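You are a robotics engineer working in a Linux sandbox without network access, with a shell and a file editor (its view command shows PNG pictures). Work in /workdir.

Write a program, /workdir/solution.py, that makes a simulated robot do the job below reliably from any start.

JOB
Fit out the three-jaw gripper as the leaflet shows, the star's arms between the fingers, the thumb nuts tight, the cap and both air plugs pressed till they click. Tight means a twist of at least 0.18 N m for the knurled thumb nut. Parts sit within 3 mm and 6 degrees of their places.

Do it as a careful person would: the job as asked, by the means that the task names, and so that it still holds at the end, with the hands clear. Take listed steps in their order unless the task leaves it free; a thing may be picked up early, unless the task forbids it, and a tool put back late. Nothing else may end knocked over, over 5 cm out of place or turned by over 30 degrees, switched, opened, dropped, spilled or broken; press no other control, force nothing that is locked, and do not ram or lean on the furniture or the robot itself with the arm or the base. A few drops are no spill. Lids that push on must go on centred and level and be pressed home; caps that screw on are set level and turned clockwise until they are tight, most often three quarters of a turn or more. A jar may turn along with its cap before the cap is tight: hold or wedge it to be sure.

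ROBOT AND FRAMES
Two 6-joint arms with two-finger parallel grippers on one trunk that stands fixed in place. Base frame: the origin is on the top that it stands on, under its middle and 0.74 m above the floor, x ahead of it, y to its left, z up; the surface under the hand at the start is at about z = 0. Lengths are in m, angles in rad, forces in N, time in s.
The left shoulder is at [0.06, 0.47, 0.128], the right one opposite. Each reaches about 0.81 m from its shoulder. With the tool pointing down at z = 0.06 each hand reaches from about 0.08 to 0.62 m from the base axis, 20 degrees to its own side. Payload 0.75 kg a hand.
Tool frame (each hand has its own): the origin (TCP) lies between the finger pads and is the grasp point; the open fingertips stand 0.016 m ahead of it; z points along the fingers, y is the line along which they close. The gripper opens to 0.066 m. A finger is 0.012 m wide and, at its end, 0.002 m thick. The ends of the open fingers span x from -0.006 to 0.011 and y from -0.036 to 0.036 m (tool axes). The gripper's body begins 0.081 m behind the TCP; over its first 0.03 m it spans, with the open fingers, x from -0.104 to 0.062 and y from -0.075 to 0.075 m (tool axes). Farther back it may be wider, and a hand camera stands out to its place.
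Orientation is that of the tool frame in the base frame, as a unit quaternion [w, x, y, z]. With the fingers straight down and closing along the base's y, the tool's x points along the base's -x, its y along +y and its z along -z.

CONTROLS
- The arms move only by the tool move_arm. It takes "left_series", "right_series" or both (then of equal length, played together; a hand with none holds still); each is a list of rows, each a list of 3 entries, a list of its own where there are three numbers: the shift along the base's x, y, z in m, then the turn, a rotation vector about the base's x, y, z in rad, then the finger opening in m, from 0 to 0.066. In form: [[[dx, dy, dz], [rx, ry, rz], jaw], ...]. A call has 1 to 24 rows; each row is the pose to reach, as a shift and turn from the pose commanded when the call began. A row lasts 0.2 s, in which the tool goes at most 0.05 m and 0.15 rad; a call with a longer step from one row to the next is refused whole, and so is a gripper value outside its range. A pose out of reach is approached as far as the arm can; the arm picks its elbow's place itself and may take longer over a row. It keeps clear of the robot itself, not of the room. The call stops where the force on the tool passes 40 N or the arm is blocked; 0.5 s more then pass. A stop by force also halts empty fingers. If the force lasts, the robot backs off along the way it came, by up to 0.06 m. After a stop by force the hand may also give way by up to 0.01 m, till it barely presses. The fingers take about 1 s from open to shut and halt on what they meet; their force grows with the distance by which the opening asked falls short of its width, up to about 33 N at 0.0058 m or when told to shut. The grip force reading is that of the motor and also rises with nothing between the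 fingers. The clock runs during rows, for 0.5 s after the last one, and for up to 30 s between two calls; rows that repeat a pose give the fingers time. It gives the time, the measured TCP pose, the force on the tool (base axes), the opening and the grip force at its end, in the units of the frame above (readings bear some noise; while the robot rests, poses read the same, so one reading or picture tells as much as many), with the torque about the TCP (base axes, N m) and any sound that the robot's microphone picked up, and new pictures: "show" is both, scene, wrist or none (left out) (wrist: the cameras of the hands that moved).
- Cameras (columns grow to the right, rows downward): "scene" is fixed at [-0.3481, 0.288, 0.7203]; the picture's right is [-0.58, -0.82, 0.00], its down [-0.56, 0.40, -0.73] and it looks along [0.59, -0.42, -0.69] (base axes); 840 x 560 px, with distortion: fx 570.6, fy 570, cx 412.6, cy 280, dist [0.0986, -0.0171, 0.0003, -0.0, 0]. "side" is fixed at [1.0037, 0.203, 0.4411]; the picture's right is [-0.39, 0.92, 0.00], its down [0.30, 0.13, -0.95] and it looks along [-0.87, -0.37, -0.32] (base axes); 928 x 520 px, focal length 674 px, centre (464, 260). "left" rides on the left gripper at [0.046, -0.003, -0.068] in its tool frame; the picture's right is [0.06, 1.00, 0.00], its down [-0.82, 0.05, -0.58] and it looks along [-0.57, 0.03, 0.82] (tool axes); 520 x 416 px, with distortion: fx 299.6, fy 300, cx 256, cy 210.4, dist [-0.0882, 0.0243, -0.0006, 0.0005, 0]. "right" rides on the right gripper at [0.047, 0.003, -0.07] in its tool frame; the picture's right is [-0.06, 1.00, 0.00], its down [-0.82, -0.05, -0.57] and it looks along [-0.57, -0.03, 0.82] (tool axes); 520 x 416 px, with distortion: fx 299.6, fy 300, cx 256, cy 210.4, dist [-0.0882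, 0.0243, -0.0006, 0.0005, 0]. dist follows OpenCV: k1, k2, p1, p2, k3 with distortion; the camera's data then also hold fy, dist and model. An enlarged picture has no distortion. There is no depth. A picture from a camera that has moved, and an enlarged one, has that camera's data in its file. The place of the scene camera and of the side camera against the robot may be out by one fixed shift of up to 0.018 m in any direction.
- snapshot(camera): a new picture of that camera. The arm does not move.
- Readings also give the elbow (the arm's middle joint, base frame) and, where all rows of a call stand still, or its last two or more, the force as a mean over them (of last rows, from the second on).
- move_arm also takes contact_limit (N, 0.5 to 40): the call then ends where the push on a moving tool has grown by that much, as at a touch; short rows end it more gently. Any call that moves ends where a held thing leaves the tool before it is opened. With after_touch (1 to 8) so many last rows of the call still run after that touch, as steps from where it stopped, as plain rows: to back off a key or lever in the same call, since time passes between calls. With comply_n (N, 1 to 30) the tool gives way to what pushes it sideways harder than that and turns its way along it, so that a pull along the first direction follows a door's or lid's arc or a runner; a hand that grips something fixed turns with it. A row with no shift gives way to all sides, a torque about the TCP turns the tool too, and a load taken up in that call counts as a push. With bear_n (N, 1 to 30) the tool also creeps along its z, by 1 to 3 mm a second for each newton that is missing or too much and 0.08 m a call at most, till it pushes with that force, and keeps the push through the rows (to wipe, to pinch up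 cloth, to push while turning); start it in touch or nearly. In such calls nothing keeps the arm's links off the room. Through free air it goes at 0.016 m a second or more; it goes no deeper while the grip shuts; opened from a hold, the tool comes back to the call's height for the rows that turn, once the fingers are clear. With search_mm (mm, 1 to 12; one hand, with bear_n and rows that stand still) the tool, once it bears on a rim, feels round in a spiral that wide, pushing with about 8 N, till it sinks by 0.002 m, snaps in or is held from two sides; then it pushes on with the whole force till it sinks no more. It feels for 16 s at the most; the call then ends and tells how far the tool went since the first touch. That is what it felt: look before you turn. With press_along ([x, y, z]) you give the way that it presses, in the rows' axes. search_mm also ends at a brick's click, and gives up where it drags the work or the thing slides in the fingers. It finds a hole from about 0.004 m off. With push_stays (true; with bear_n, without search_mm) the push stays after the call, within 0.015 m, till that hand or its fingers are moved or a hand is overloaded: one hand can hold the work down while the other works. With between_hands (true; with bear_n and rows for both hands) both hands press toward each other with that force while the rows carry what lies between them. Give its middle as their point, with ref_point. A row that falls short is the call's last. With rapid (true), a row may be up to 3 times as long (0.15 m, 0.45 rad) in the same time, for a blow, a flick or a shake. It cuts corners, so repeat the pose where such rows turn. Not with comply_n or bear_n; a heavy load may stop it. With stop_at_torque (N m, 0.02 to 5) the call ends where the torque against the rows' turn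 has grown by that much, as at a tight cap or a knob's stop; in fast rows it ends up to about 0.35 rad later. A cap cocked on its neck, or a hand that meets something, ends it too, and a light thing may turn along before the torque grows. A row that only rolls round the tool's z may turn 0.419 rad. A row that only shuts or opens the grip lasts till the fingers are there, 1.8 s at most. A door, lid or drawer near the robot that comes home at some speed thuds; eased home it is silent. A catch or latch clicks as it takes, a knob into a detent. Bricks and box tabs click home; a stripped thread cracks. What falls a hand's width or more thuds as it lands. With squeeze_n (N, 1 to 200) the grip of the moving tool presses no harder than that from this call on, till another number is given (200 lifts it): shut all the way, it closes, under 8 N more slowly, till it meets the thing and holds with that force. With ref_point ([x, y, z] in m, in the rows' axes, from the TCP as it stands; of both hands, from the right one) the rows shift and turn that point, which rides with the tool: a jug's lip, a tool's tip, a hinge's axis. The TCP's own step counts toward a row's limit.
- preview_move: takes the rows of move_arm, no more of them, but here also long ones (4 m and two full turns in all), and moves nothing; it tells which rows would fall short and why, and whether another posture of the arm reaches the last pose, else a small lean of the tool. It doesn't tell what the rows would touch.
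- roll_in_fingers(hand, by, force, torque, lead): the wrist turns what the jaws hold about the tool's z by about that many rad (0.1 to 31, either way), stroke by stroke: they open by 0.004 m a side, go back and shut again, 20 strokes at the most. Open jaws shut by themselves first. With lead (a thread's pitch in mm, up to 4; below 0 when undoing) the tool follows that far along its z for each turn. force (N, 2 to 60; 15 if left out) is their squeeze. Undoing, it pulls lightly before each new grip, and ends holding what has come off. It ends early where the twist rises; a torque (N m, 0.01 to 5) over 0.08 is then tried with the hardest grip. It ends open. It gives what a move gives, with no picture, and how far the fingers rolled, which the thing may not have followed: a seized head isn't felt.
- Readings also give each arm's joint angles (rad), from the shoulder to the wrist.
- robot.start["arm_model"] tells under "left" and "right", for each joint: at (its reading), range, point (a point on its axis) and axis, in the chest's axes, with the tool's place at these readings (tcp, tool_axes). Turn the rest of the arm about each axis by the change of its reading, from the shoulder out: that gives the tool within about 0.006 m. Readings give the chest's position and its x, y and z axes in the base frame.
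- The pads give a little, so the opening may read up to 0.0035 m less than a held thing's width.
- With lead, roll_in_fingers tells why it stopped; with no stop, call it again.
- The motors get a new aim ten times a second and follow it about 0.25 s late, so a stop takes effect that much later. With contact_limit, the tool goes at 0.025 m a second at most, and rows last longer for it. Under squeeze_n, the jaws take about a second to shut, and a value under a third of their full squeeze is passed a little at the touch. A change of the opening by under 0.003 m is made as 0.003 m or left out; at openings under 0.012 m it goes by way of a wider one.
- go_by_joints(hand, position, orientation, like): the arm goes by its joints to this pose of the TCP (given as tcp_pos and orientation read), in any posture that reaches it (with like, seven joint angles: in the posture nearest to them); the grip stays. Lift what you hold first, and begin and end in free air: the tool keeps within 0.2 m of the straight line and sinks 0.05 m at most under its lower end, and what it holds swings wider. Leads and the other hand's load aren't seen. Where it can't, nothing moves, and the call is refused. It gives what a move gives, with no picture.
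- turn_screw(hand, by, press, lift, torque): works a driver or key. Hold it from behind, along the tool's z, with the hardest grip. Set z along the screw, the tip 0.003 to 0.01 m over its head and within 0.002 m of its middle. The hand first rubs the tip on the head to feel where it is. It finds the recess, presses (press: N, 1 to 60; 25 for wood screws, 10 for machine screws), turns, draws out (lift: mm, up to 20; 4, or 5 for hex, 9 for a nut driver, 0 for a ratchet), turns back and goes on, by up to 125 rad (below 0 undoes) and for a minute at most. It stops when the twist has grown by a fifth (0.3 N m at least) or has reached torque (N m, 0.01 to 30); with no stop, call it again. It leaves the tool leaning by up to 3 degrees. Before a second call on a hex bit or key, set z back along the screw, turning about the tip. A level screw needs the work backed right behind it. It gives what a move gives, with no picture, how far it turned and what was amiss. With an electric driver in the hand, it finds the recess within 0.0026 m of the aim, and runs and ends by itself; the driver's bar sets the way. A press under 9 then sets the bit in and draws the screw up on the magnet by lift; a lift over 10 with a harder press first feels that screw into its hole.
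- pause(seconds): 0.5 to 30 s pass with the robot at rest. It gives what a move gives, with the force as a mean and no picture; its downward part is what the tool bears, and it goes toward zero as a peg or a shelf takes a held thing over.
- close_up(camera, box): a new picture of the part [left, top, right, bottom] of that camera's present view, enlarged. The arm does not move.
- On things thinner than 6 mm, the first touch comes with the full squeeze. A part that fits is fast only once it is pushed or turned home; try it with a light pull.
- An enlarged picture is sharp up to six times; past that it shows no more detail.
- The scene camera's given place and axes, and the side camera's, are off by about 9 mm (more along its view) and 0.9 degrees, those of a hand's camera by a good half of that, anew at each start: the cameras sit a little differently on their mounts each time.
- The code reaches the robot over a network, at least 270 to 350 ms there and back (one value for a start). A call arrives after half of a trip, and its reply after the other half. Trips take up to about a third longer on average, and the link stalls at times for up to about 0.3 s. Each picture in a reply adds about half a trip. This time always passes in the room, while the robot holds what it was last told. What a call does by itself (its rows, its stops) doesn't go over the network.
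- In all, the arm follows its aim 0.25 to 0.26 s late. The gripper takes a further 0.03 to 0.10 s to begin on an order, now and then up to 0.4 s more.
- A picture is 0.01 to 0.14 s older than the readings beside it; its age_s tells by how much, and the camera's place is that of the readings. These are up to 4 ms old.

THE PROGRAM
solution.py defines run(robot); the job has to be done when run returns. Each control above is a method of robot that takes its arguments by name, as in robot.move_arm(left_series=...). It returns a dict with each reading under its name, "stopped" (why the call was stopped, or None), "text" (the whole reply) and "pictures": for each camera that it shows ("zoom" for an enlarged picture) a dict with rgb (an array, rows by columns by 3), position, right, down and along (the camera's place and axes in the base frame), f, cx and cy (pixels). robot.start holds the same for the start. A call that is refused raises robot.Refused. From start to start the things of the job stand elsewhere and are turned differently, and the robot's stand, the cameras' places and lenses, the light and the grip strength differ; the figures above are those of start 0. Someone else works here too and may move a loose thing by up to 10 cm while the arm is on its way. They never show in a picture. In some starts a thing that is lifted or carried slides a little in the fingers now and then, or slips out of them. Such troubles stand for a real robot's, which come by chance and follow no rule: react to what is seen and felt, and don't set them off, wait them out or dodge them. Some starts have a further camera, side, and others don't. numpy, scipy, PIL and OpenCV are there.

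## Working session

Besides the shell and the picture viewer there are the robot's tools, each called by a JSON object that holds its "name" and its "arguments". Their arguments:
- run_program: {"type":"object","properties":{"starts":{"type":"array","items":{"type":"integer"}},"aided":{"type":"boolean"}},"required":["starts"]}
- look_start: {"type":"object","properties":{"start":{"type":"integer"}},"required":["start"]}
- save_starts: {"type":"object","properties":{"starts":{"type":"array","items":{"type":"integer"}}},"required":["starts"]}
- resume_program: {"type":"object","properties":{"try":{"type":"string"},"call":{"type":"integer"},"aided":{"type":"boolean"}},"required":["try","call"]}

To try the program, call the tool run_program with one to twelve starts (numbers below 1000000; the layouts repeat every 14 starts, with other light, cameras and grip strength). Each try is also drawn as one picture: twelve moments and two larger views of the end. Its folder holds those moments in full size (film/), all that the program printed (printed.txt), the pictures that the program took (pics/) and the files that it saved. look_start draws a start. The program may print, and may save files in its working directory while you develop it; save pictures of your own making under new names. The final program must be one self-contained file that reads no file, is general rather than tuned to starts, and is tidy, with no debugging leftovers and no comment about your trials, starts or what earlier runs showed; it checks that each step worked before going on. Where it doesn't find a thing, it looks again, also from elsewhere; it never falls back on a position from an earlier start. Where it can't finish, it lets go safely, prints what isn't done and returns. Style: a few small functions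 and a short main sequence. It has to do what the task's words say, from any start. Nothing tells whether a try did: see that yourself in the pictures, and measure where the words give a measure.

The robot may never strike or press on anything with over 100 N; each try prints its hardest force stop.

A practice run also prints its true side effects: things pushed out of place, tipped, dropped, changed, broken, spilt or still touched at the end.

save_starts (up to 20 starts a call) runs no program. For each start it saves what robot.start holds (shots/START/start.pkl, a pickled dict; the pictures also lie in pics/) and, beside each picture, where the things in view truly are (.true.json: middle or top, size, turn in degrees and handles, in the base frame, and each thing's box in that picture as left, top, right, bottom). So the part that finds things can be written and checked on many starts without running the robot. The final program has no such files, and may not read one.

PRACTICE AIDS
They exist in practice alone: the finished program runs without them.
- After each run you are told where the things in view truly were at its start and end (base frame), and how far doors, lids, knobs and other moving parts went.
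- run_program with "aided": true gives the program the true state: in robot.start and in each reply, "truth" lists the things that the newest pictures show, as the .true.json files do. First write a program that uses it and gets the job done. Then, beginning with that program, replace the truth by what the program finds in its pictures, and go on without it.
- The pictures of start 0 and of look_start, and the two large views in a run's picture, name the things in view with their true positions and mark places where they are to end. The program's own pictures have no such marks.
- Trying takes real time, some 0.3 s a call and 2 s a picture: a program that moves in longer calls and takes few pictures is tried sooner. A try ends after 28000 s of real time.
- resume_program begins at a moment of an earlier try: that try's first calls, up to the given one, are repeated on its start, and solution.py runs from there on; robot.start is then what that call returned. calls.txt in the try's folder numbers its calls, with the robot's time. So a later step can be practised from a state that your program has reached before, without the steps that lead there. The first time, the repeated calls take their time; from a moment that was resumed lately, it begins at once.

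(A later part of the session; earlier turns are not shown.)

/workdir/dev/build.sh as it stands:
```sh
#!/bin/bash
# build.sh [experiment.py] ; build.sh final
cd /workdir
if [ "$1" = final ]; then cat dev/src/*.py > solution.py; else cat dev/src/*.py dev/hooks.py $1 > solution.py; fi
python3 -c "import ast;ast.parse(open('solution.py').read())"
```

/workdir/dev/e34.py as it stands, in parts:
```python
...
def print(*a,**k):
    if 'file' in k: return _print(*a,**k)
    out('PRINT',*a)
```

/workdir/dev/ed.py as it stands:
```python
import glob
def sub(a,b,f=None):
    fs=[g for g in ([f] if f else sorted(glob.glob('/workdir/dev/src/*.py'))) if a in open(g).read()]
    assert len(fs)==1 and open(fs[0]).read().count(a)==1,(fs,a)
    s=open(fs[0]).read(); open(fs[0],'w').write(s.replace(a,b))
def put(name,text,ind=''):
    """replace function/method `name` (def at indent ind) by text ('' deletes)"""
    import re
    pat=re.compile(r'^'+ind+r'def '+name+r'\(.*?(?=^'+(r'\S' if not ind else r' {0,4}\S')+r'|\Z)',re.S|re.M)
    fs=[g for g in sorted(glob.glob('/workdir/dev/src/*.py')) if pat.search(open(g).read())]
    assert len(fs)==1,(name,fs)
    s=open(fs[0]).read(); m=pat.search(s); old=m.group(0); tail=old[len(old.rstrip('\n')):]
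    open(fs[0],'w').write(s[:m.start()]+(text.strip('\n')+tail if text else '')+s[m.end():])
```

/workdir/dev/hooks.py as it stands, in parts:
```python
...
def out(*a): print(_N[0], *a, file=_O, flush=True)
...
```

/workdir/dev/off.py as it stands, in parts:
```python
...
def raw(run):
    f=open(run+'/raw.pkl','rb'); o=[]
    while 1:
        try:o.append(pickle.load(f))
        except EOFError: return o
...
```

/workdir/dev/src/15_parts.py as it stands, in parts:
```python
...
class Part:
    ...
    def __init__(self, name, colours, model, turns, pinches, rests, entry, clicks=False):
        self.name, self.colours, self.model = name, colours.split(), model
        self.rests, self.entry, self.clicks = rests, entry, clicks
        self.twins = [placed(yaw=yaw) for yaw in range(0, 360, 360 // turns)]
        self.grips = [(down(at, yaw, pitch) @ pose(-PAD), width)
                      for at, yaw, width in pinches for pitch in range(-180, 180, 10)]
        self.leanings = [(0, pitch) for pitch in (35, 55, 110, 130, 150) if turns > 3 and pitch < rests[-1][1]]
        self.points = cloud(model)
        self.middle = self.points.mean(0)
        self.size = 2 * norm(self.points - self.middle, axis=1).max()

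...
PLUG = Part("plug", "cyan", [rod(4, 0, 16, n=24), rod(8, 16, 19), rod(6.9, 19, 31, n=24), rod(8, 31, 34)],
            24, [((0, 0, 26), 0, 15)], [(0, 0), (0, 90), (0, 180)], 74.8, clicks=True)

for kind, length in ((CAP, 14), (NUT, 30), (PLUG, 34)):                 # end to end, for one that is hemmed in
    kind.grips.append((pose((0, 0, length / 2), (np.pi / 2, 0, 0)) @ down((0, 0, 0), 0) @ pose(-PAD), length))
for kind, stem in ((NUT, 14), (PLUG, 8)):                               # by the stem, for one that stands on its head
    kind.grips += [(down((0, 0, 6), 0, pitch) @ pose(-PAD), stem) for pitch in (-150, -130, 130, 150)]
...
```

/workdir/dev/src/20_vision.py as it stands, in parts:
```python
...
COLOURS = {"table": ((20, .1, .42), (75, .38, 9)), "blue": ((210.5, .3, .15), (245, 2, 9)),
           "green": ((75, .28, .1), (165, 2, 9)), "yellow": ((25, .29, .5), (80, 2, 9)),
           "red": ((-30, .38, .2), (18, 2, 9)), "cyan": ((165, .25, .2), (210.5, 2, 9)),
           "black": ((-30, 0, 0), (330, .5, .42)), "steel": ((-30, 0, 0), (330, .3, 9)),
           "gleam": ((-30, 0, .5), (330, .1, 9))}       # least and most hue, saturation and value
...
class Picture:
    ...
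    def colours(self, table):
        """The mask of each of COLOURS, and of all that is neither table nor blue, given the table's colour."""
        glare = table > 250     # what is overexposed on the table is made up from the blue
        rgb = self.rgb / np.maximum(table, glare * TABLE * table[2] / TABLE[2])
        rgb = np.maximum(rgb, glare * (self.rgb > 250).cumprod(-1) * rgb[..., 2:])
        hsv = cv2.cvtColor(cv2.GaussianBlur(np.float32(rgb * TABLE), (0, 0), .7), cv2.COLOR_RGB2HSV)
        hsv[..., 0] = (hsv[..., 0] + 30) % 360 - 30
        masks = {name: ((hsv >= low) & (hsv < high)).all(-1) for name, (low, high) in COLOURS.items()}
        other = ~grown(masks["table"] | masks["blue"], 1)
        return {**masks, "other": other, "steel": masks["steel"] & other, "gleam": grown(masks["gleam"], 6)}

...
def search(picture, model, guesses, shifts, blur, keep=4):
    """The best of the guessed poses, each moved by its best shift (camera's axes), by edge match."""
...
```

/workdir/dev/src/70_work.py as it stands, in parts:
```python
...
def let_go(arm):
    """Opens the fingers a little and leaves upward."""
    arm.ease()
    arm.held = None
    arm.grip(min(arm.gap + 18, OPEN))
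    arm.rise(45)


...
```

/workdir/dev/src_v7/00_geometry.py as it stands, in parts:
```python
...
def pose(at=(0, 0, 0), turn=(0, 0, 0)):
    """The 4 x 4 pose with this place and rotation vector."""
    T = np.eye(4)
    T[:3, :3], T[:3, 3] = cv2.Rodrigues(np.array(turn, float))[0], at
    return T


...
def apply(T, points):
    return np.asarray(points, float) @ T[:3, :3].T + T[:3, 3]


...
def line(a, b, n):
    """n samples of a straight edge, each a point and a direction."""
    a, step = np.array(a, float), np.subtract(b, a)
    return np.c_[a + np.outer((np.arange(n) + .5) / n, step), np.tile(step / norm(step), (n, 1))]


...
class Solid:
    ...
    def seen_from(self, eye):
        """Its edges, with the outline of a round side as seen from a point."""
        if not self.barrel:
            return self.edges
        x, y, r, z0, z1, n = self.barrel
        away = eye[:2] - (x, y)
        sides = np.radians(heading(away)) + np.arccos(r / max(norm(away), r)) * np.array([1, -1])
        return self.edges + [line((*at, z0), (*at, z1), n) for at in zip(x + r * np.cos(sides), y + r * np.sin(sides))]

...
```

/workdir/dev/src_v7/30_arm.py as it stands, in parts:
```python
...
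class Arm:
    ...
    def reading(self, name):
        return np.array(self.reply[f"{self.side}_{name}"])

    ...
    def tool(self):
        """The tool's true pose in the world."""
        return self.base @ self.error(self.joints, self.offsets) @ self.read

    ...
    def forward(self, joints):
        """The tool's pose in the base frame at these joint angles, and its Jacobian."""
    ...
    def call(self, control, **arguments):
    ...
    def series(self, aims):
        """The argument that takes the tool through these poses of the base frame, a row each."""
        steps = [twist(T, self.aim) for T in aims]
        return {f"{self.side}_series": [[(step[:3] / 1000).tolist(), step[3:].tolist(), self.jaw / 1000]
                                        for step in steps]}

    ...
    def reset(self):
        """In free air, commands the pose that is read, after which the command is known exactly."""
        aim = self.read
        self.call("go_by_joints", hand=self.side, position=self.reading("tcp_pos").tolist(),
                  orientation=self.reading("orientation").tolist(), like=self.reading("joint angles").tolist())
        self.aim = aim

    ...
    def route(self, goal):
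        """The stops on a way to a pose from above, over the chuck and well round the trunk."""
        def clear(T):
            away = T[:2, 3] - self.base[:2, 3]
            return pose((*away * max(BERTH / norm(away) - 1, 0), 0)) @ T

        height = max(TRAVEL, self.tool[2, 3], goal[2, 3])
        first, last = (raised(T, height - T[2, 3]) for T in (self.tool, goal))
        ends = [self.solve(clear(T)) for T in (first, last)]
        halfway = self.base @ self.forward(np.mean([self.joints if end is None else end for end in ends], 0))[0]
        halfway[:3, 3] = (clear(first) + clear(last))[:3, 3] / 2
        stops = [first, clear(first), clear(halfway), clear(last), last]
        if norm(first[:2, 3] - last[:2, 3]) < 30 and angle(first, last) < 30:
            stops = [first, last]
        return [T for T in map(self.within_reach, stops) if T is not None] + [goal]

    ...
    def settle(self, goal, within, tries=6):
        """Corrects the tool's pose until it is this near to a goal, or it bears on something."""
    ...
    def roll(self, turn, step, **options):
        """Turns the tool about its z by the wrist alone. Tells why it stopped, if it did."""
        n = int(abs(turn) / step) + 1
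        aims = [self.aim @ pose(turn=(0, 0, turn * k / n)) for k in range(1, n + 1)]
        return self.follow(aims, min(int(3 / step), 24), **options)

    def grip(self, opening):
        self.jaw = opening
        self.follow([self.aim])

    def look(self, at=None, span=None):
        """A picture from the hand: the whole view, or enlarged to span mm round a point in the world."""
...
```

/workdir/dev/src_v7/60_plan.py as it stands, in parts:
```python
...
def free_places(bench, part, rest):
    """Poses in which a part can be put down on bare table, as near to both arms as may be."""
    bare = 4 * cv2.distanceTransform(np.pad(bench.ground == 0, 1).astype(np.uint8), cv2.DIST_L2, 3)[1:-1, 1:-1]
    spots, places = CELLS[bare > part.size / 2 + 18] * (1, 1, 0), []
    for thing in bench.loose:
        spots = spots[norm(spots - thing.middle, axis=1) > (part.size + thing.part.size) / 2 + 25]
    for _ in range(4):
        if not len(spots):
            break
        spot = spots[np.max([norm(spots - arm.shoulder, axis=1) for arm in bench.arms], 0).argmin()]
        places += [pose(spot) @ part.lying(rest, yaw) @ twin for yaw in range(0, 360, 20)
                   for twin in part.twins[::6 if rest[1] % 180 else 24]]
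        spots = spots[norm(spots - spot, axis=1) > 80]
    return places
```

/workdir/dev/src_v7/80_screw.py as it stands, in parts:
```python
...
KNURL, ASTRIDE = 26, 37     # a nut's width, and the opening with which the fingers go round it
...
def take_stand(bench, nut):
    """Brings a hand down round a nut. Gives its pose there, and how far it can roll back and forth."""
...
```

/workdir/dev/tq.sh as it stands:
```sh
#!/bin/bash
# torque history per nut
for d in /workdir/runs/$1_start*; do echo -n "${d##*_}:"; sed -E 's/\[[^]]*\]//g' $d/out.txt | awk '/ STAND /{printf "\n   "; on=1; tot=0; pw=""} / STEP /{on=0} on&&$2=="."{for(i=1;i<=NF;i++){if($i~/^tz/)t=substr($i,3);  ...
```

```bash
cd /workdir && cat > dev/p_tmp.py <<'EOF'
from ed import *
sub('''        return self.edges + [line((*at, z0), (*at, z1), n) for at in zip(x + r * np.cos(sides), y + r * np.sin(sides))]''',
'''        sides = zip(x + r * np.cos(sides), y + r * np.sin(sides))
        return self.edges + [line((*at, z0), (*at, z1), n) for at in sides]''')
sub('''        self.leanings = [(0, pitch) for pitch in (35, 55, 110, 130, 150) if turns > 3 and pitch < rests[-1][1]]''',
'''        self.leanings = [(0, pitch) for pitch in (35, 55, 110, 130, 150)        # ways of lying propped up
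                         if turns > 3 and pitch < rests[-1][1]]''')
sub('''(PLUG, 34)):                 # end to end, for one that is hemmed in''','''(PLUG, 34)):     # end to end, for one that is hemmed in''')
sub('''(PLUG, 8)):                               # by the stem, for one that stands on its head''','''(PLUG, 8)):                   # by the stem, for one that stands on its head''')
sub('''"""The mask of each of COLOURS, and of all that is neither table nor blue, given the table's colour."""''',
    '''"""The masks of COLOURS, and of all that is neither table nor blue, given the table's colour."""''')
sub('''        aim = self.read
        self.call("go_by_joints", hand=self.side, position=self.reading("tcp_pos").tolist(),
                  orientation=self.reading("orientation").tolist(), like=self.reading("joint angles").tolist())
''','''        aim = self.read
        at, turn, joints = (self.reading(name).tolist() for name in ("tcp_pos", "orientation", "joint angles"))
        self.call("go_by_joints", hand=self.side, position=at, orientation=turn, like=joints)
'''.replace('at, turn, joints','at, turn, like').replace('like=joints','like=like'))
sub('''        halfway = self.base @ self.forward(np.mean([self.joints if end is None else end for end in ends], 0))[0]
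''','''        ends = [self.joints if end is None else end for end in ends]
        halfway = self.base @ self.forward(np.mean(ends, 0))[0]
''')
sub('''        short = aims and re.search(r"short: rows? (\\d+)", self.call("preview_move", **self.series(aims))["text"])
''','''        text = self.call("preview_move", **self.series(aims))["text"] if aims else ""
        short = re.search(r"short: rows? (\\d+)", text)
''')
sub('''    bare = 4 * cv2.distanceTransform(np.pad(bench.ground == 0, 1).astype(np.uint8), cv2.DIST_L2, 3)[1:-1, 1:-1]
''','''    bare = np.pad(bench.ground == 0, 1).astype(np.uint8)
    bare = 4 * cv2.distanceTransform(bare, cv2.DIST_L2, 3)[1:-1, 1:-1]
''')
EOF
cd dev && python3 p_tmp.py; cd ..; awk 'length>110{print FILENAME": "FNR": "$0}' dev/src/*.py; ls runs/020_start*/ | head -30; dev/tq.sh 026
```

```text
runs/020_start30/:
calls.txt
ck_0.pkl
film
film.png
fits.pkl
ground.npy
out.txt
p0006.pkl
p0008.pkl
p0011.pkl
p0013.pkl
p0016.pkl
p0019.pkl
p0024.pkl
p0026.pkl
p0028.pkl
p0030.pkl
p0033.pkl
p0036.pkl
p0038.pkl
p0039.pkl
p0040.pkl
p0041.pkl
p0043.pkl
p0044.pkl
p0045.pkl
p0047.pkl
p0048.pkl
p0051.pkl
start54:
    S@3.6 0.30 0.33 0.39 0;
    S@6.1 0.21 0.20 0.18 0.16 0; S@6.1 0.31 0.30 0.28 0.31 0;
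    S@3.6 0.16 0.19 0.23 0.30 0; S@3.6 0.21 0.22 0.25 0.26 0; S@3.6 0.12 0.21 0.21 0.24 0; S@3.6 0.01 0.09 0.10 0.17 0; S@3.6 0.03 0.06 0.19 0.22 0; S@3.6 0.12 0.16 0.16 0.24 0;
    S@-0.0 0.18 0.08 0.09 0.11 0; S@-0.0 0.06 0.09 0.16 0.17 0; S@-0.0 0.10 0.09 0.12 0.21 0; S@-0.0 0.10 0.14 0.14 0.28 0;
start55:
    S@3.6 0.33 0.33 0.39 0;
    S@5.9 0.14 0.22 0.30 0.34 0;
    S@3.6 0.16 0.21 0.10 0.11 0; S@3.6 0.23 0.23 0.20 0.08 0; S@3.6 0.27 0.22 0.22 0.08 0;
start56:
    S@3.7 0.25 0.25 0.23 0.18 0; S@3.7 0.27 0.29 0.25 0.21 0; S@3.7 0.13 0.05 0.11 0.21 0; S@3.7 0.26 0.28 0.21 0.19 0;
    S@3.6 0.04 0.16 0.28 0.32 0; 0.25
    S@3.6 0.22 0.28 0.31 0.37 0; 0.24
start57:
    S@4.1 0.00 0.12 0.20 0.24 0; S@4.1 0.11 0.11 0.18 0.26 0; S@4.1 0.03 0.06 0.11 0.19 0; S@4.1 0.17 0.07 0.17 0.19 0; S@4.1 0.03 0.06 0.06 0.16 0; S@4.1 0.01 0.14 0.17 0.25 0; 0.18
    S@3.6 0.13 0.12 0.08 0.07 0; S@3.6 0.22 0.18 0.04 0.06 0; S@3.6 0.14 0.16 0.13 0.14 0; S@3.6 0.23 0.27 0.15 0.15 0;
    S@3.6 0.39 0;
start58:
    S@3.6 0.19 0.26 0.30 0.40 0;
    S@6.1 0.08 0.09 0.25 0.31 0; S@6.1 0.04 0.08 0.18 0.23 0; S@6.1 0.12 0.19 0.19 0.17 0; S@6.1 0.16 0.18 0.18 0.22 0; S@6.1 0.15 0.06 0.17 0.25 0;
    S@3.8 0.23 0.25 0.16 0.12 0; S@3.8 0.23 0.25 0.17 0.20 0; S@3.8 0.27 0.23 0.10 0.07 0;
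start59:
    S@3.6 0.20 0.26 0.39 0;
    S@6.1 0.33 0.31 0.27 0.27 0;
    S@3.6 0.22 0.17 0.17 0.13 0; S@3.6 0.31 0.25 0.17 0.16 0;
start60:
    S@3.6 0.08 0.17 0.36 0.38 0;
    S@6.1 0.33 0.24 0.26 0.22 0; 0.24
    S@3.6 0.15 0.06 0.08 0.24 0; S@3.6 0.16 0.16 0.12 0.09 0; S@3.6 0.20 0.15 0.18 0.07 0; S@3.6 0.24 0.19 0.16 0.05 0; S@3.6 0.21 0.15 0.15 0.11 0; S@3.6 0.13 0.04 0.15 0.16 0; S@3.6 0.22 0.18 0.13 0.06 0; S@3.6 0.26 0.21 0.03 0.08 0;
start61:
    S@3.9 0.19 0.21 0.30 0.37 0;
    S@4.2 0.39 0;
    S@3.8 0.43 0;
start62:
    S@3.6 0.32 0.29 0.29 0.28 0;
    S@6.0 0.18 0.21 0.26 0.31 0; S@6.0 0.22 0.09 0.18 0.15 0; S@6.0 0.18 0.18 0.18 0.11 0; S@6.0 0.19 0.22 0.03 0.15 0; S@6.0 0.23 0.11 0.10 0.19 0; S@6.0 0.26 0.18 0.15 0.11 0;
    S@3.6 0.36 0.34 0.40 0;
start63:
    S@3.6 0.21 0.30 0.27 0.42 0;
    S@6.1 0.15 0.09 0.38 0; 0.21
    S@3.6 0.14 0.13 0.08 0.10 0; S@3.6 0.19 0.16 0.16 0.12 0; S@3.6 0.18 0.19 0.12 0.11 0; S@3.6 0.29 0.21 0.22 0.17 0;
start64:
    S@3.9 0.14 0.16 0.29 0.32 0;
    S@6.1 0.32 0.33 0.39 0;
start65:
    S@4.3 0.21 0.15 0.14 0.08 0; S@4.3 0.24 0.22 0.19 0.06 0; S@4.3 0.23 0.20 0.14 0.15 0; S@4.3 0.26 0.20 0.14 0.16 0;
    S@6.1 0.27 0.34 0.35 0.39 0;
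    S@3.6 0.36 0.39 0;
```

```bash
cd /workdir && sed -i 's/        at, turn, like = (self.reading(name).tolist() for name in ("tcp_pos", "orientation", "joint angles"))/&/' dev/src/30_arm.py; grep -l -i 'truth' dev/e*.py; cat dev/e31.py | head -50; cd dev; python3 - <<'EOF'
from off import *
r=raw('/workdir/runs/020_start30')
for x in r[::-1]:
    if x[4].get('truth'):
        t=x[4]['truth']; print(x[0],str(t)[:2500]); break
EOF
```

```text
dev/e31.py
dev/e34.py
dev/e5.py
dev/e7.py

def experiment(robot):
    left, right = arms = Arm(robot, "left"), Arm(robot, "right")
    right.park(); calibrate(left, None); left.park(); calibrate(right, left)
    b = Bench(arms)
    do_step(b,*STEPS[3]); part,goal=STEPS[6]
    def yaw(a,snap=False):
        if snap: a.call('snapshot',camera='scene') if 0 else a.look()
        t=a.reply.get('truth') or []
        t=t.get('things',t) if isinstance(t,dict) else t
        return [(n['centre'][2],n.get('yaw')) for n in t if 'nut' in n['name'] and n['centre'][2]>.1]
    tz=lambda a: float(a.reading('wrist_torque')[2])
    while not bring(b,part,goal): pass
    out('Y start',yaw(b.arm,1))
    g0=Arm.grip
    def g(self,o):
        g0(self,o)
        if o: out('Y',yaw(self,1),'w %.0f'%np.degrees(self.wrist))
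    Arm.grip=g
    nut=raised(goal,-THREAD); screw(b,nut); Arm.grip=g0
    tool,(back,forth)=take_stand(b,nut); a=b.arm
    out('Y0',yaw(a,1),a.reading('grasp_force'))
    turn=min((np.radians(k*180+60-heading(-tool[:3,0]))*s for k in range(-2,3) for s in(-1,)),key=abs)
    a.roll(turn,.4); T0=tool@pose(turn=(0,0,turn)); out('heading',heading(a.tool[:3,0]))
    def steps(n,d):
        r=[]
        for _ in range(n): a.roll(d,1); r.append(tz(a))
        return np.array(r)
    for dz,dx in ((0,0),(0,-3.5),(0,0),(7,0),(7,-3.5),(7,0)):
        a.roll(twist(T0,a.tool)[5]*-1,.4)
        T=T0@pose((dx,0,dz)); a.settle(T,.8,8); a.grip(0); miss=(inv(T0)@a.tool)[:3,3]; gf=a.reading('grasp_force')
        r=steps(6,.035); gap=a.gap; a.grip(ASTRIDE)
        out('TRIAL',dz,dx,miss.round(1),'gap %.1f'%gap,gf,r,yaw(a,1))
    a.settle(a.tool@pose((0,0,0)),1); a.grip(0)
    for k in range(12):
        a.roll(-.05,1); out('UNDO %.2f'%tz(a),'w %.1f'%np.degrees(a.wrist),yaw(a,1))
    a.grip(ASTRIDE); a.grip(0)
    for k in range(22):
        a.roll(.035,1); out('DO %.2f'%tz(a),'w %.1f'%np.degrees(a.wrist),yaw(a,1))
    let_go(a)
400 [{'name': 'green spring', 'centre': [0.116, -0.118, 0.009], 'size': [0.019, 0.019, 0.018], 'yaw': 45.0, 'tilt': 0, 'foot_top_z': [0.0, 0.018]}, {'name': 'pusher star', 'centre': [0.059, -0.266, 0.006], 'size': [0.088, 0.077, 0.012], 'yaw': 95.0, 'tilt': 0, 'foot_top_z': [0.0, 0.012]}, {'name': 'gripper finger', 'centre': [0.221, -0.188, 0.015], 'size': [0.051, 0.022, 0.03], 'yaw': -163.0, 'tilt': 0, 'foot_top_z': [0.0, 0.03]}, {'name': 'gripper finger', 'centre': [0.163, 0.038, 0.106], 'size': [0.051, 0.022, 0.03], 'yaw': 60.0, 'tilt': 0, 'foot_top_z': [0.091, 0.121]}, {'name': 'gripper finger', 'centre': [0.231, -0.317, 0.015], 'size': [0.051, 0.022, 0.03], 'yaw':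 172.0, 'tilt': 0, 'foot_top_z': [0.0, 0.03]}, {'name': 'red cap', 'centre': [0.217, 0.206, 0.019], 'size': [0.018, 0.018, 0.014], 'yaw': 59.0, 'tilt': 0, 'foot_top_z': [0.012, 0.026]}, {'name': 'knurled thumb nut', 'centre': [0.17, 0.05, 0.118], 'size': [0.026, 0.026, 0.03], 'yaw': 100.0, 'tilt': 0, 'foot_top_z': [0.103, 0.133]}, {'name': 'knurled thumb nut', 'centre': [0.172, 0.211, 0.027], 'size': [0.026, 0.026, 0.03], 'yaw': 155.0, 'tilt': 0, 'foot_top_z': [0.012, 0.042]}, {'name': 'knurled thumb nut', 'centre': [0.195, 0.26, 0.027], 'size': [0.026, 0.026, 0.03], 'yaw': 155.0, 'tilt': 0, 'foot_top_z': [0.012, 0.042]}, {'name': 'blue air plug', 'centre': [0.019, 0.179, 0.027], 'size': [0.016, 0.016, 0.034], 'yaw': 171.0, 'tilt': 0, 'foot_top_z': [0.01, 0.044]}, {'name': 'blue air plug', 'centre': [0.027, 0.229, 0.027], 'size': [0.016, 0.016, 0.034], 'yaw': 171.0, 'tilt': 0, 'foot_top_z': [0.01, 0.044]}, {'name': 'parts board', 'centre': [0.197, 0.199, 0.01], 'size': [0.164, 0.11, 0.02], 'yaw': 64.0, 'tilt': 0, 'foot_top_z': [0.0, 0.02]}, {'name': 'plug holder', 'centre': [0.023, 0.204, 0.013], 'size': [0.09, 0.04, 0.026], 'yaw': 81.0, 'tilt': 0, 'foot_top_z': [0.0, 0.026]}, {'name': 'leaflet', 'centre': [-0.185, 0.027, 0.133], 'size': [0.42, 0.193, 0.265], 'yaw': 86.0, 'tilt': 0, 'foot_top_z': [0.0, 0.265]}]
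```

```bash
cd /workdir && for d in runs/020_start*; do echo $d; grep -E ' (Y|Y0|Y start|TRIAL|UNDO|DO) ' $d/out.txt | sed -E 's/^[0-9]+ //; s/\[\(0\.1([0-9]+), ([-0-9.]+)\)\]/z\1:\2/; s/\.0( |$)/ /g' | cut -c1-100 | tr '\n' '|' | cut -c1-1900; echo; done
```

```text
runs/020_start30
Y start z24:144 |Y z23:-143 w 154|Y z22:-62 w 154|Y z22:15 w 154|Y z21:90 w 154|Y z2:165 w 154|Y z19:-121 w 154|Y z19:-45 w 154|Y z18:102 w 79|Y z18:101 w -127|Y0 z18:101 0.1|TRIAL 0 0 [-0.2  0.3  0. ] gap 24.5 32.7 [0.19 0.2  0.32 0.48 0.5  0.57] z18:99 |TRIAL 0 -3.5 [-3.6  0.3  0.5] gap 24.5 33.2 [0.02 0.18 0.23 0.33 0.35 0.44] z18:98 |TRIAL 0 0 [0.1 0.5 0.4] gap 24.5 32.8 [0.17 0.08 0.17 0.29 0.35 0.43] z18:97 |TRIAL 7 0 [1.1 0.6 9.1] gap 22.6 32.5 [0.17 0.1  0.14 0.16 0.35 0.42] z18:97 |TRIAL 7 -3.5 [-3.8  0.5  8.5] gap 22.6 33.1 [0.14 0.08 0.1  0.16 0.32 0.4 ] z18:97 |TRIAL 7 0 [0.7 0.4 8.6] gap 22.8 33.1 [0.19 0.16 0.14 0.19 0.28 0.41] z18:96 |UNDO -0.23 w 57.1 z18:96 |UNDO -0.37 w 54.8 z18:97 |UNDO -0.51 w 52.4 z18:97 |UNDO -0.44 w 49.5 z18:100 |UNDO -0.45 w 46.4 z18:103 |UNDO -0.38 w 43.4 z18:106 |UNDO -0.31 w 40.4 z18:109 |UNDO -0.27 w 36.7 z18:112 |UNDO -0.18 w 34.4 z18:115 |UNDO -0.14 w 30.8 z18:118 |UNDO -0.16 w 28.2 z18:121 |UNDO -0.14 w 25 z18:124 |DO 0.12 w 25.5 z18:124 |DO 0.17 w 27.6 z18:122 |DO 0.15 w 30 z18:120 |DO 0.18 w 31.6 z18:119 |DO 0.17 w 33.5 z18:118 |DO 0.23 w 35.5 z18:116 |DO 0.25 w 37.4 z18:114 |DO 0.22 w 39.4 z18:113 |DO 0.34 w 41.1 z18:111 |DO 0.32 w 43 z18:109 |DO 0.36 w 45.1 z18:108 |DO 0.46 w 46.8 z18:106 |DO 0.37 w 48.8 z18:105 |DO 0.41 w 50.8 z18:104 |DO 0.39 w 52.8 z18:103 |DO 0.34 w 55 z18:102 |DO 0.44 w 56.8 z18:102 |DO 0.40 w 58.6 z18:101 |DO 0.32 w 61.1 z18:101 |DO 0.42 w 62.9 z18:100 |DO 0.24 w 65.3 z18:100 |DO 0.19 w 67.6 z18:100 |

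runs/020_start33
Y start z24:172 |Y z23:-104 w 149|Y z23:-19 w 148|Y z22:68 w 149|Y z21:156 w 148|Y z2:-113 w 148|Y z19:-24 w 148|Y z19:65 w 148|Y z18:156 w 148|Y z18:140 w -102|Y z18:134 w -119|Y0 z18:134 0.2|TRIAL 0 0 [0.4 0.4 2.2] gap 24.4 33.5 [0.22 0.32 0.39 0.43 0.37 0.47] z18:130 |TRIAL 0 -3.5 [-3.7  0.5  1.8] gap 24.4 32.9 [0.09 0.14 0.23 0.34 0.39 0.49] z18:128 |TRIAL 0 0 [0.7 0.6 0.7] gap 24.4 32.7 [0.12 0.16 0.2  0.24 0.32 0.39] z18:128 |TRIAL 7 0 [1.1 0.4 7.8] gap 22.8 33.1 [0.09 0.07 0.08 0.21 0.35 0.38] z18:127 |TRIAL 7 -3.5 [-3.9 -0.1  9.6] gap 22.1 32.8 [0.1  0.06 0.15 0.18 0.29 0.38] z18:127 |TRIAL 7 0 [0.3 0.2 8.1] gap 23.1 32.8 [0.15 0.08 0.06 0.14 0.31 0.42] z18:126 |UNDO -0.13 w 63 z18:126 |UNDO -0.31 w 61 z18:127 |UNDO -0.39 w 58 z18:127 |UNDO -0.39 w 55.3 z18:130 |UNDO -0.36 w 52.3 z18:133 |UNDO -0.29 w 49.1 z18:136 |UNDO -0.30 w 46.1 z18:139 |UNDO -0.23 w 43.1 z18:142 |UNDO -0.15 w 39.7 z18:145 |UNDO -0.13 w 37.2 z18:148 |UNDO -0.10 w 33.8 z18:151 |UNDO -0.10 w 30.8 z18:154 |DO 0.08 w 32.2 z18:153 |DO 0.08 w 34.1 z18:152 |DO 0.16 w 35.8 z18:150 |DO 0.13 w 38.3 z18:148 |DO 0.18 w 39.6 z18:147 |DO 0.16 w 41.8 z18:146 |DO 0.21 w 43.6 z18:144 |DO 0.23 w 45.6 z18:142 |DO 0.20 w 47.4 z18:140 |DO 0.31 w 49.4 z18:139 |DO 0.33 w 51.5 z18:137 |DO 0.36 w 53.3 z18:136 |DO 0.35 w 55.2 z18:134 |DO 0.45 w 56.7 z18:133 |DO 0.43 w 59 z18:131 |DO 0.42 w 60.8 z18:130 |DO 0.45 w 62.7 z18:130 |DO 0.42 w 65.1 z18:129 |DO 0.40 w 67.4 z18:129 |DO 0.39 w 68.8 z18:128 |DO 0.37 w 71.2 z18:128 |DO 0.38 w 73.6 z18:127 |

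runs/020_start35
Y start z24:151 |Y z23:-135 w 153|Y z22:-61 w 153|Y z22:13 w 153|Y z21:87 w 153|Y z2:164 w 153|Y z19:-122 w 153|Y z18:-47 w 153|Y z18:112 w 72|Y z18:111 w -131|Y0 z18:111 0 |TRIAL 0 0 [0.6 0.6 1.9] gap 25 30.8 [0.34 0.34 0.31 0.27 0.22 0.22] z18:110 |TRIAL 0 -3.5 [-4.1  0.7  0.7] gap 25 31.3 [0.36 0.35 0.31 0.3  0.27 0.28] z18:108 |TRIAL 0 0 [0.3 0.5 0.1] gap 25 30.8 [0.4  0.46 0.39 0.33 0.32 0.3 ] z18:107 |TRIAL 7 0 [0.4 0.5 7.5] gap 23.2 31 [0.34 0.38 0.36 0.32 0.3  0.28] z18:105 |TRIAL 7 -3.5 [-3.9  0.4  9.5] gap 22.8 30.4 [0.27 0.4  0.37 0.41 0.38 0.33] z18:104 |TRIAL 7 0 [0.7 0.4 6.5] gap 24.6 31.4 [0.18 0.35 0.4  0.48 0.41 0.39] z18:103 |UNDO -0.14 w 55.9 z18:103 |UNDO -0.06 w 52.7 z18:103 |UNDO -0.11 w 49.9 z18:103 |UNDO -0.28 w 47.8 z18:103 |UNDO -0.34 w 45.5 z18:103 |UNDO -0.45 w 42.8 z18:104 |UNDO -0.39 w 39.8 z18:104 |UNDO -0.37 w 37 z18:105 |UNDO -0.33 w 33.9 z18:105 |UNDO -0.34 w 31 z18:106 |UNDO -0.14 w 27.2 z18:106 |UNDO -0.19 w 24.5 z18:107 |DO 0.36 w 24.2 z18:106 |DO 0.30 w 26 z18:106 |DO 0.33 w 28.4 z18:106 |DO 0.26 w 30.2 z18:106 |DO 0.15 w 32.7 z18:106 |DO 0.20 w 34.3 z18:106 |DO 0.22 w 36.5 z18:106 |DO 0.29 w 38.2 z18:105 |DO 0.36 w 40.2 z18:105 |DO 0.33 w 41.9 z18:105 |DO 0.41 w 43.9 z18:105 |DO 0.39 w 45.9 z18:104 |DO -0.04 w 48.7 z18:104 |DO 0.29 w 50.3 z18:104 |DO 0.14 w 53 z18:104 |DO 0.19 w 54.5 z18:104 |DO 0.04 w 57.5 z18:104 |DO 0.09 w 59.1 z18:104 |DO 0.17 w 60.7 z18:104 |DO 0.26 w 62.4 z18:104 |DO 0.19 w 64.9 z18:104 |DO 0.26 w 66.5 z18:104 |

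runs/020_start41
Y start z24:167 |Y z23:-121 w 152|Y z23:-45 w 152|Y z22:29 w 152|Y z21:103 w 152|Y z2:178 w 152|Y z19:-108 w 152|Y z19:-33 w 152|Y z18:87 w 122|Y z18:86 w -127|Y0 z18:86 0.1|TRIAL 0 0 [-0.1  0.8  2.6] gap 24.8 31.1 [0.32 0.29 0.26 0.26 0.25 0.22] z18:85 |TRIAL 0 -3.5 [-3.1  0.8  0.6] gap 24.8 31.3 [0.28 0.33 0.28 0.31 0.25 0.22] z18:83 |TRIAL 0 0 [0.4 1.  1.8] gap 24.8 30.5 [0.4  0.36 0.31 0.32 0.27 0.24] z18:81 |TRIAL 7 0 [0.  0.8 6. ] gap 24.8 31.1 [0.37 0.38 0.36 0.37 0.32 0.29] z18:80 |TRIAL 7 -3.5 [-4.7  0.9  8. ] gap 23.4 31.4 [0.33 0.38 0.33 0.35 0.35 0.31] z18:78 |TRIAL 7 0 [-0.5  0.9  7.6] gap 23.8 31.3 [0.37 0.47 0.42 0.37 0.37 0.36] z18:76 |UNDO -0.24 w 55 z18:76 |UNDO -0.19 w 51.9 z18:77 |UNDO -0.15 w 48.8 z18:77 |UNDO -0.18 w 45.8 z18:77 |UNDO -0.27 w 43.3 z18:77 |UNDO -0.36 w 40.9 z18:78 |UNDO -0.39 w 38.5 z18:78 |UNDO -0.44 w 35.4 z18:81 |UNDO -0.40 w 32.5 z18:83 |UNDO -0.31 w 29.3 z18:86 |UNDO -0.27 w 26.4 z18:89 |UNDO -0.19 w 23.4 z18:92 |DO 0.12 w 23.4 z18:93 |DO 0.16 w 25.2 z18:92 |DO 0.22 w 26.7 z18:92 |DO 0.26 w 29 z18:91 |DO 0.28 w 30.8 z18:89 |DO 0.32 w 32.5 z18:88 |DO 0.35 w 34.7 z18:86 |DO 0.38 w 36.5 z18:85 |DO 0.39 w 38.2 z18:84 |DO 0.46 w 40.3 z18:83 |DO 0.47 w 42.1 z18:82 |DO 0.40 w 44.3 z18:81 |DO 0.38 w 46.5 z18:80 |DO 0.36 w 48.3 z18:80 |DO 0.31 w 50.3 z18:79 |DO 0.29 w 52.9 z18:79 |DO 0.32 w 54.9 z18:79 |DO 0.27 w 57.1 z18:78 |DO 0.22 w 59.3 z18:78 |DO 0.20 w 61 z18:78 |DO 0.19 w 63.6 z18:78 |DO 0.15 w 65.4 z18:78 |
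```

```bash
cd /workdir && cat > dev/e37.py <<'EOF'

_screw0=screw
def screw(b,nut):
    _screw0(b,nut)
    def yaw(a):
        a.look(); t=a.reply.get('truth') or []; at=apply(inv(a.base),nut[:3,3])[:2]/1000
        t=[n for n in t if 'nut' in n['name'] and norm(n['centre'][:2]-at)<.02]
        return t and t[0]['yaw']
    y0=yaw(b.arm); tool,(back,forth)=take_stand(b,nut); a=b.arm; ys=[y0]; tz=[]; w0=a.wrist+max(back,-.3)
    for k in range(2):
        a.roll(w0-a.wrist,.4); a.settle(tool@pose(turn=(0,0,max(back,-.3))),1.2,4); a.grip(0); gf=a.reading('grasp_force')
        for _ in range(4): a.roll(.09,1); tz.append(float(a.reading('wrist_torque')[2]))
        a.grip(ASTRIDE); ys.append(yaw(a))
    out('CHECK',ys,'grip',gf,np.array(tz)); let_go(a)
EOF
dev/build.sh dev/e37.py
```

```text
(no output)
```

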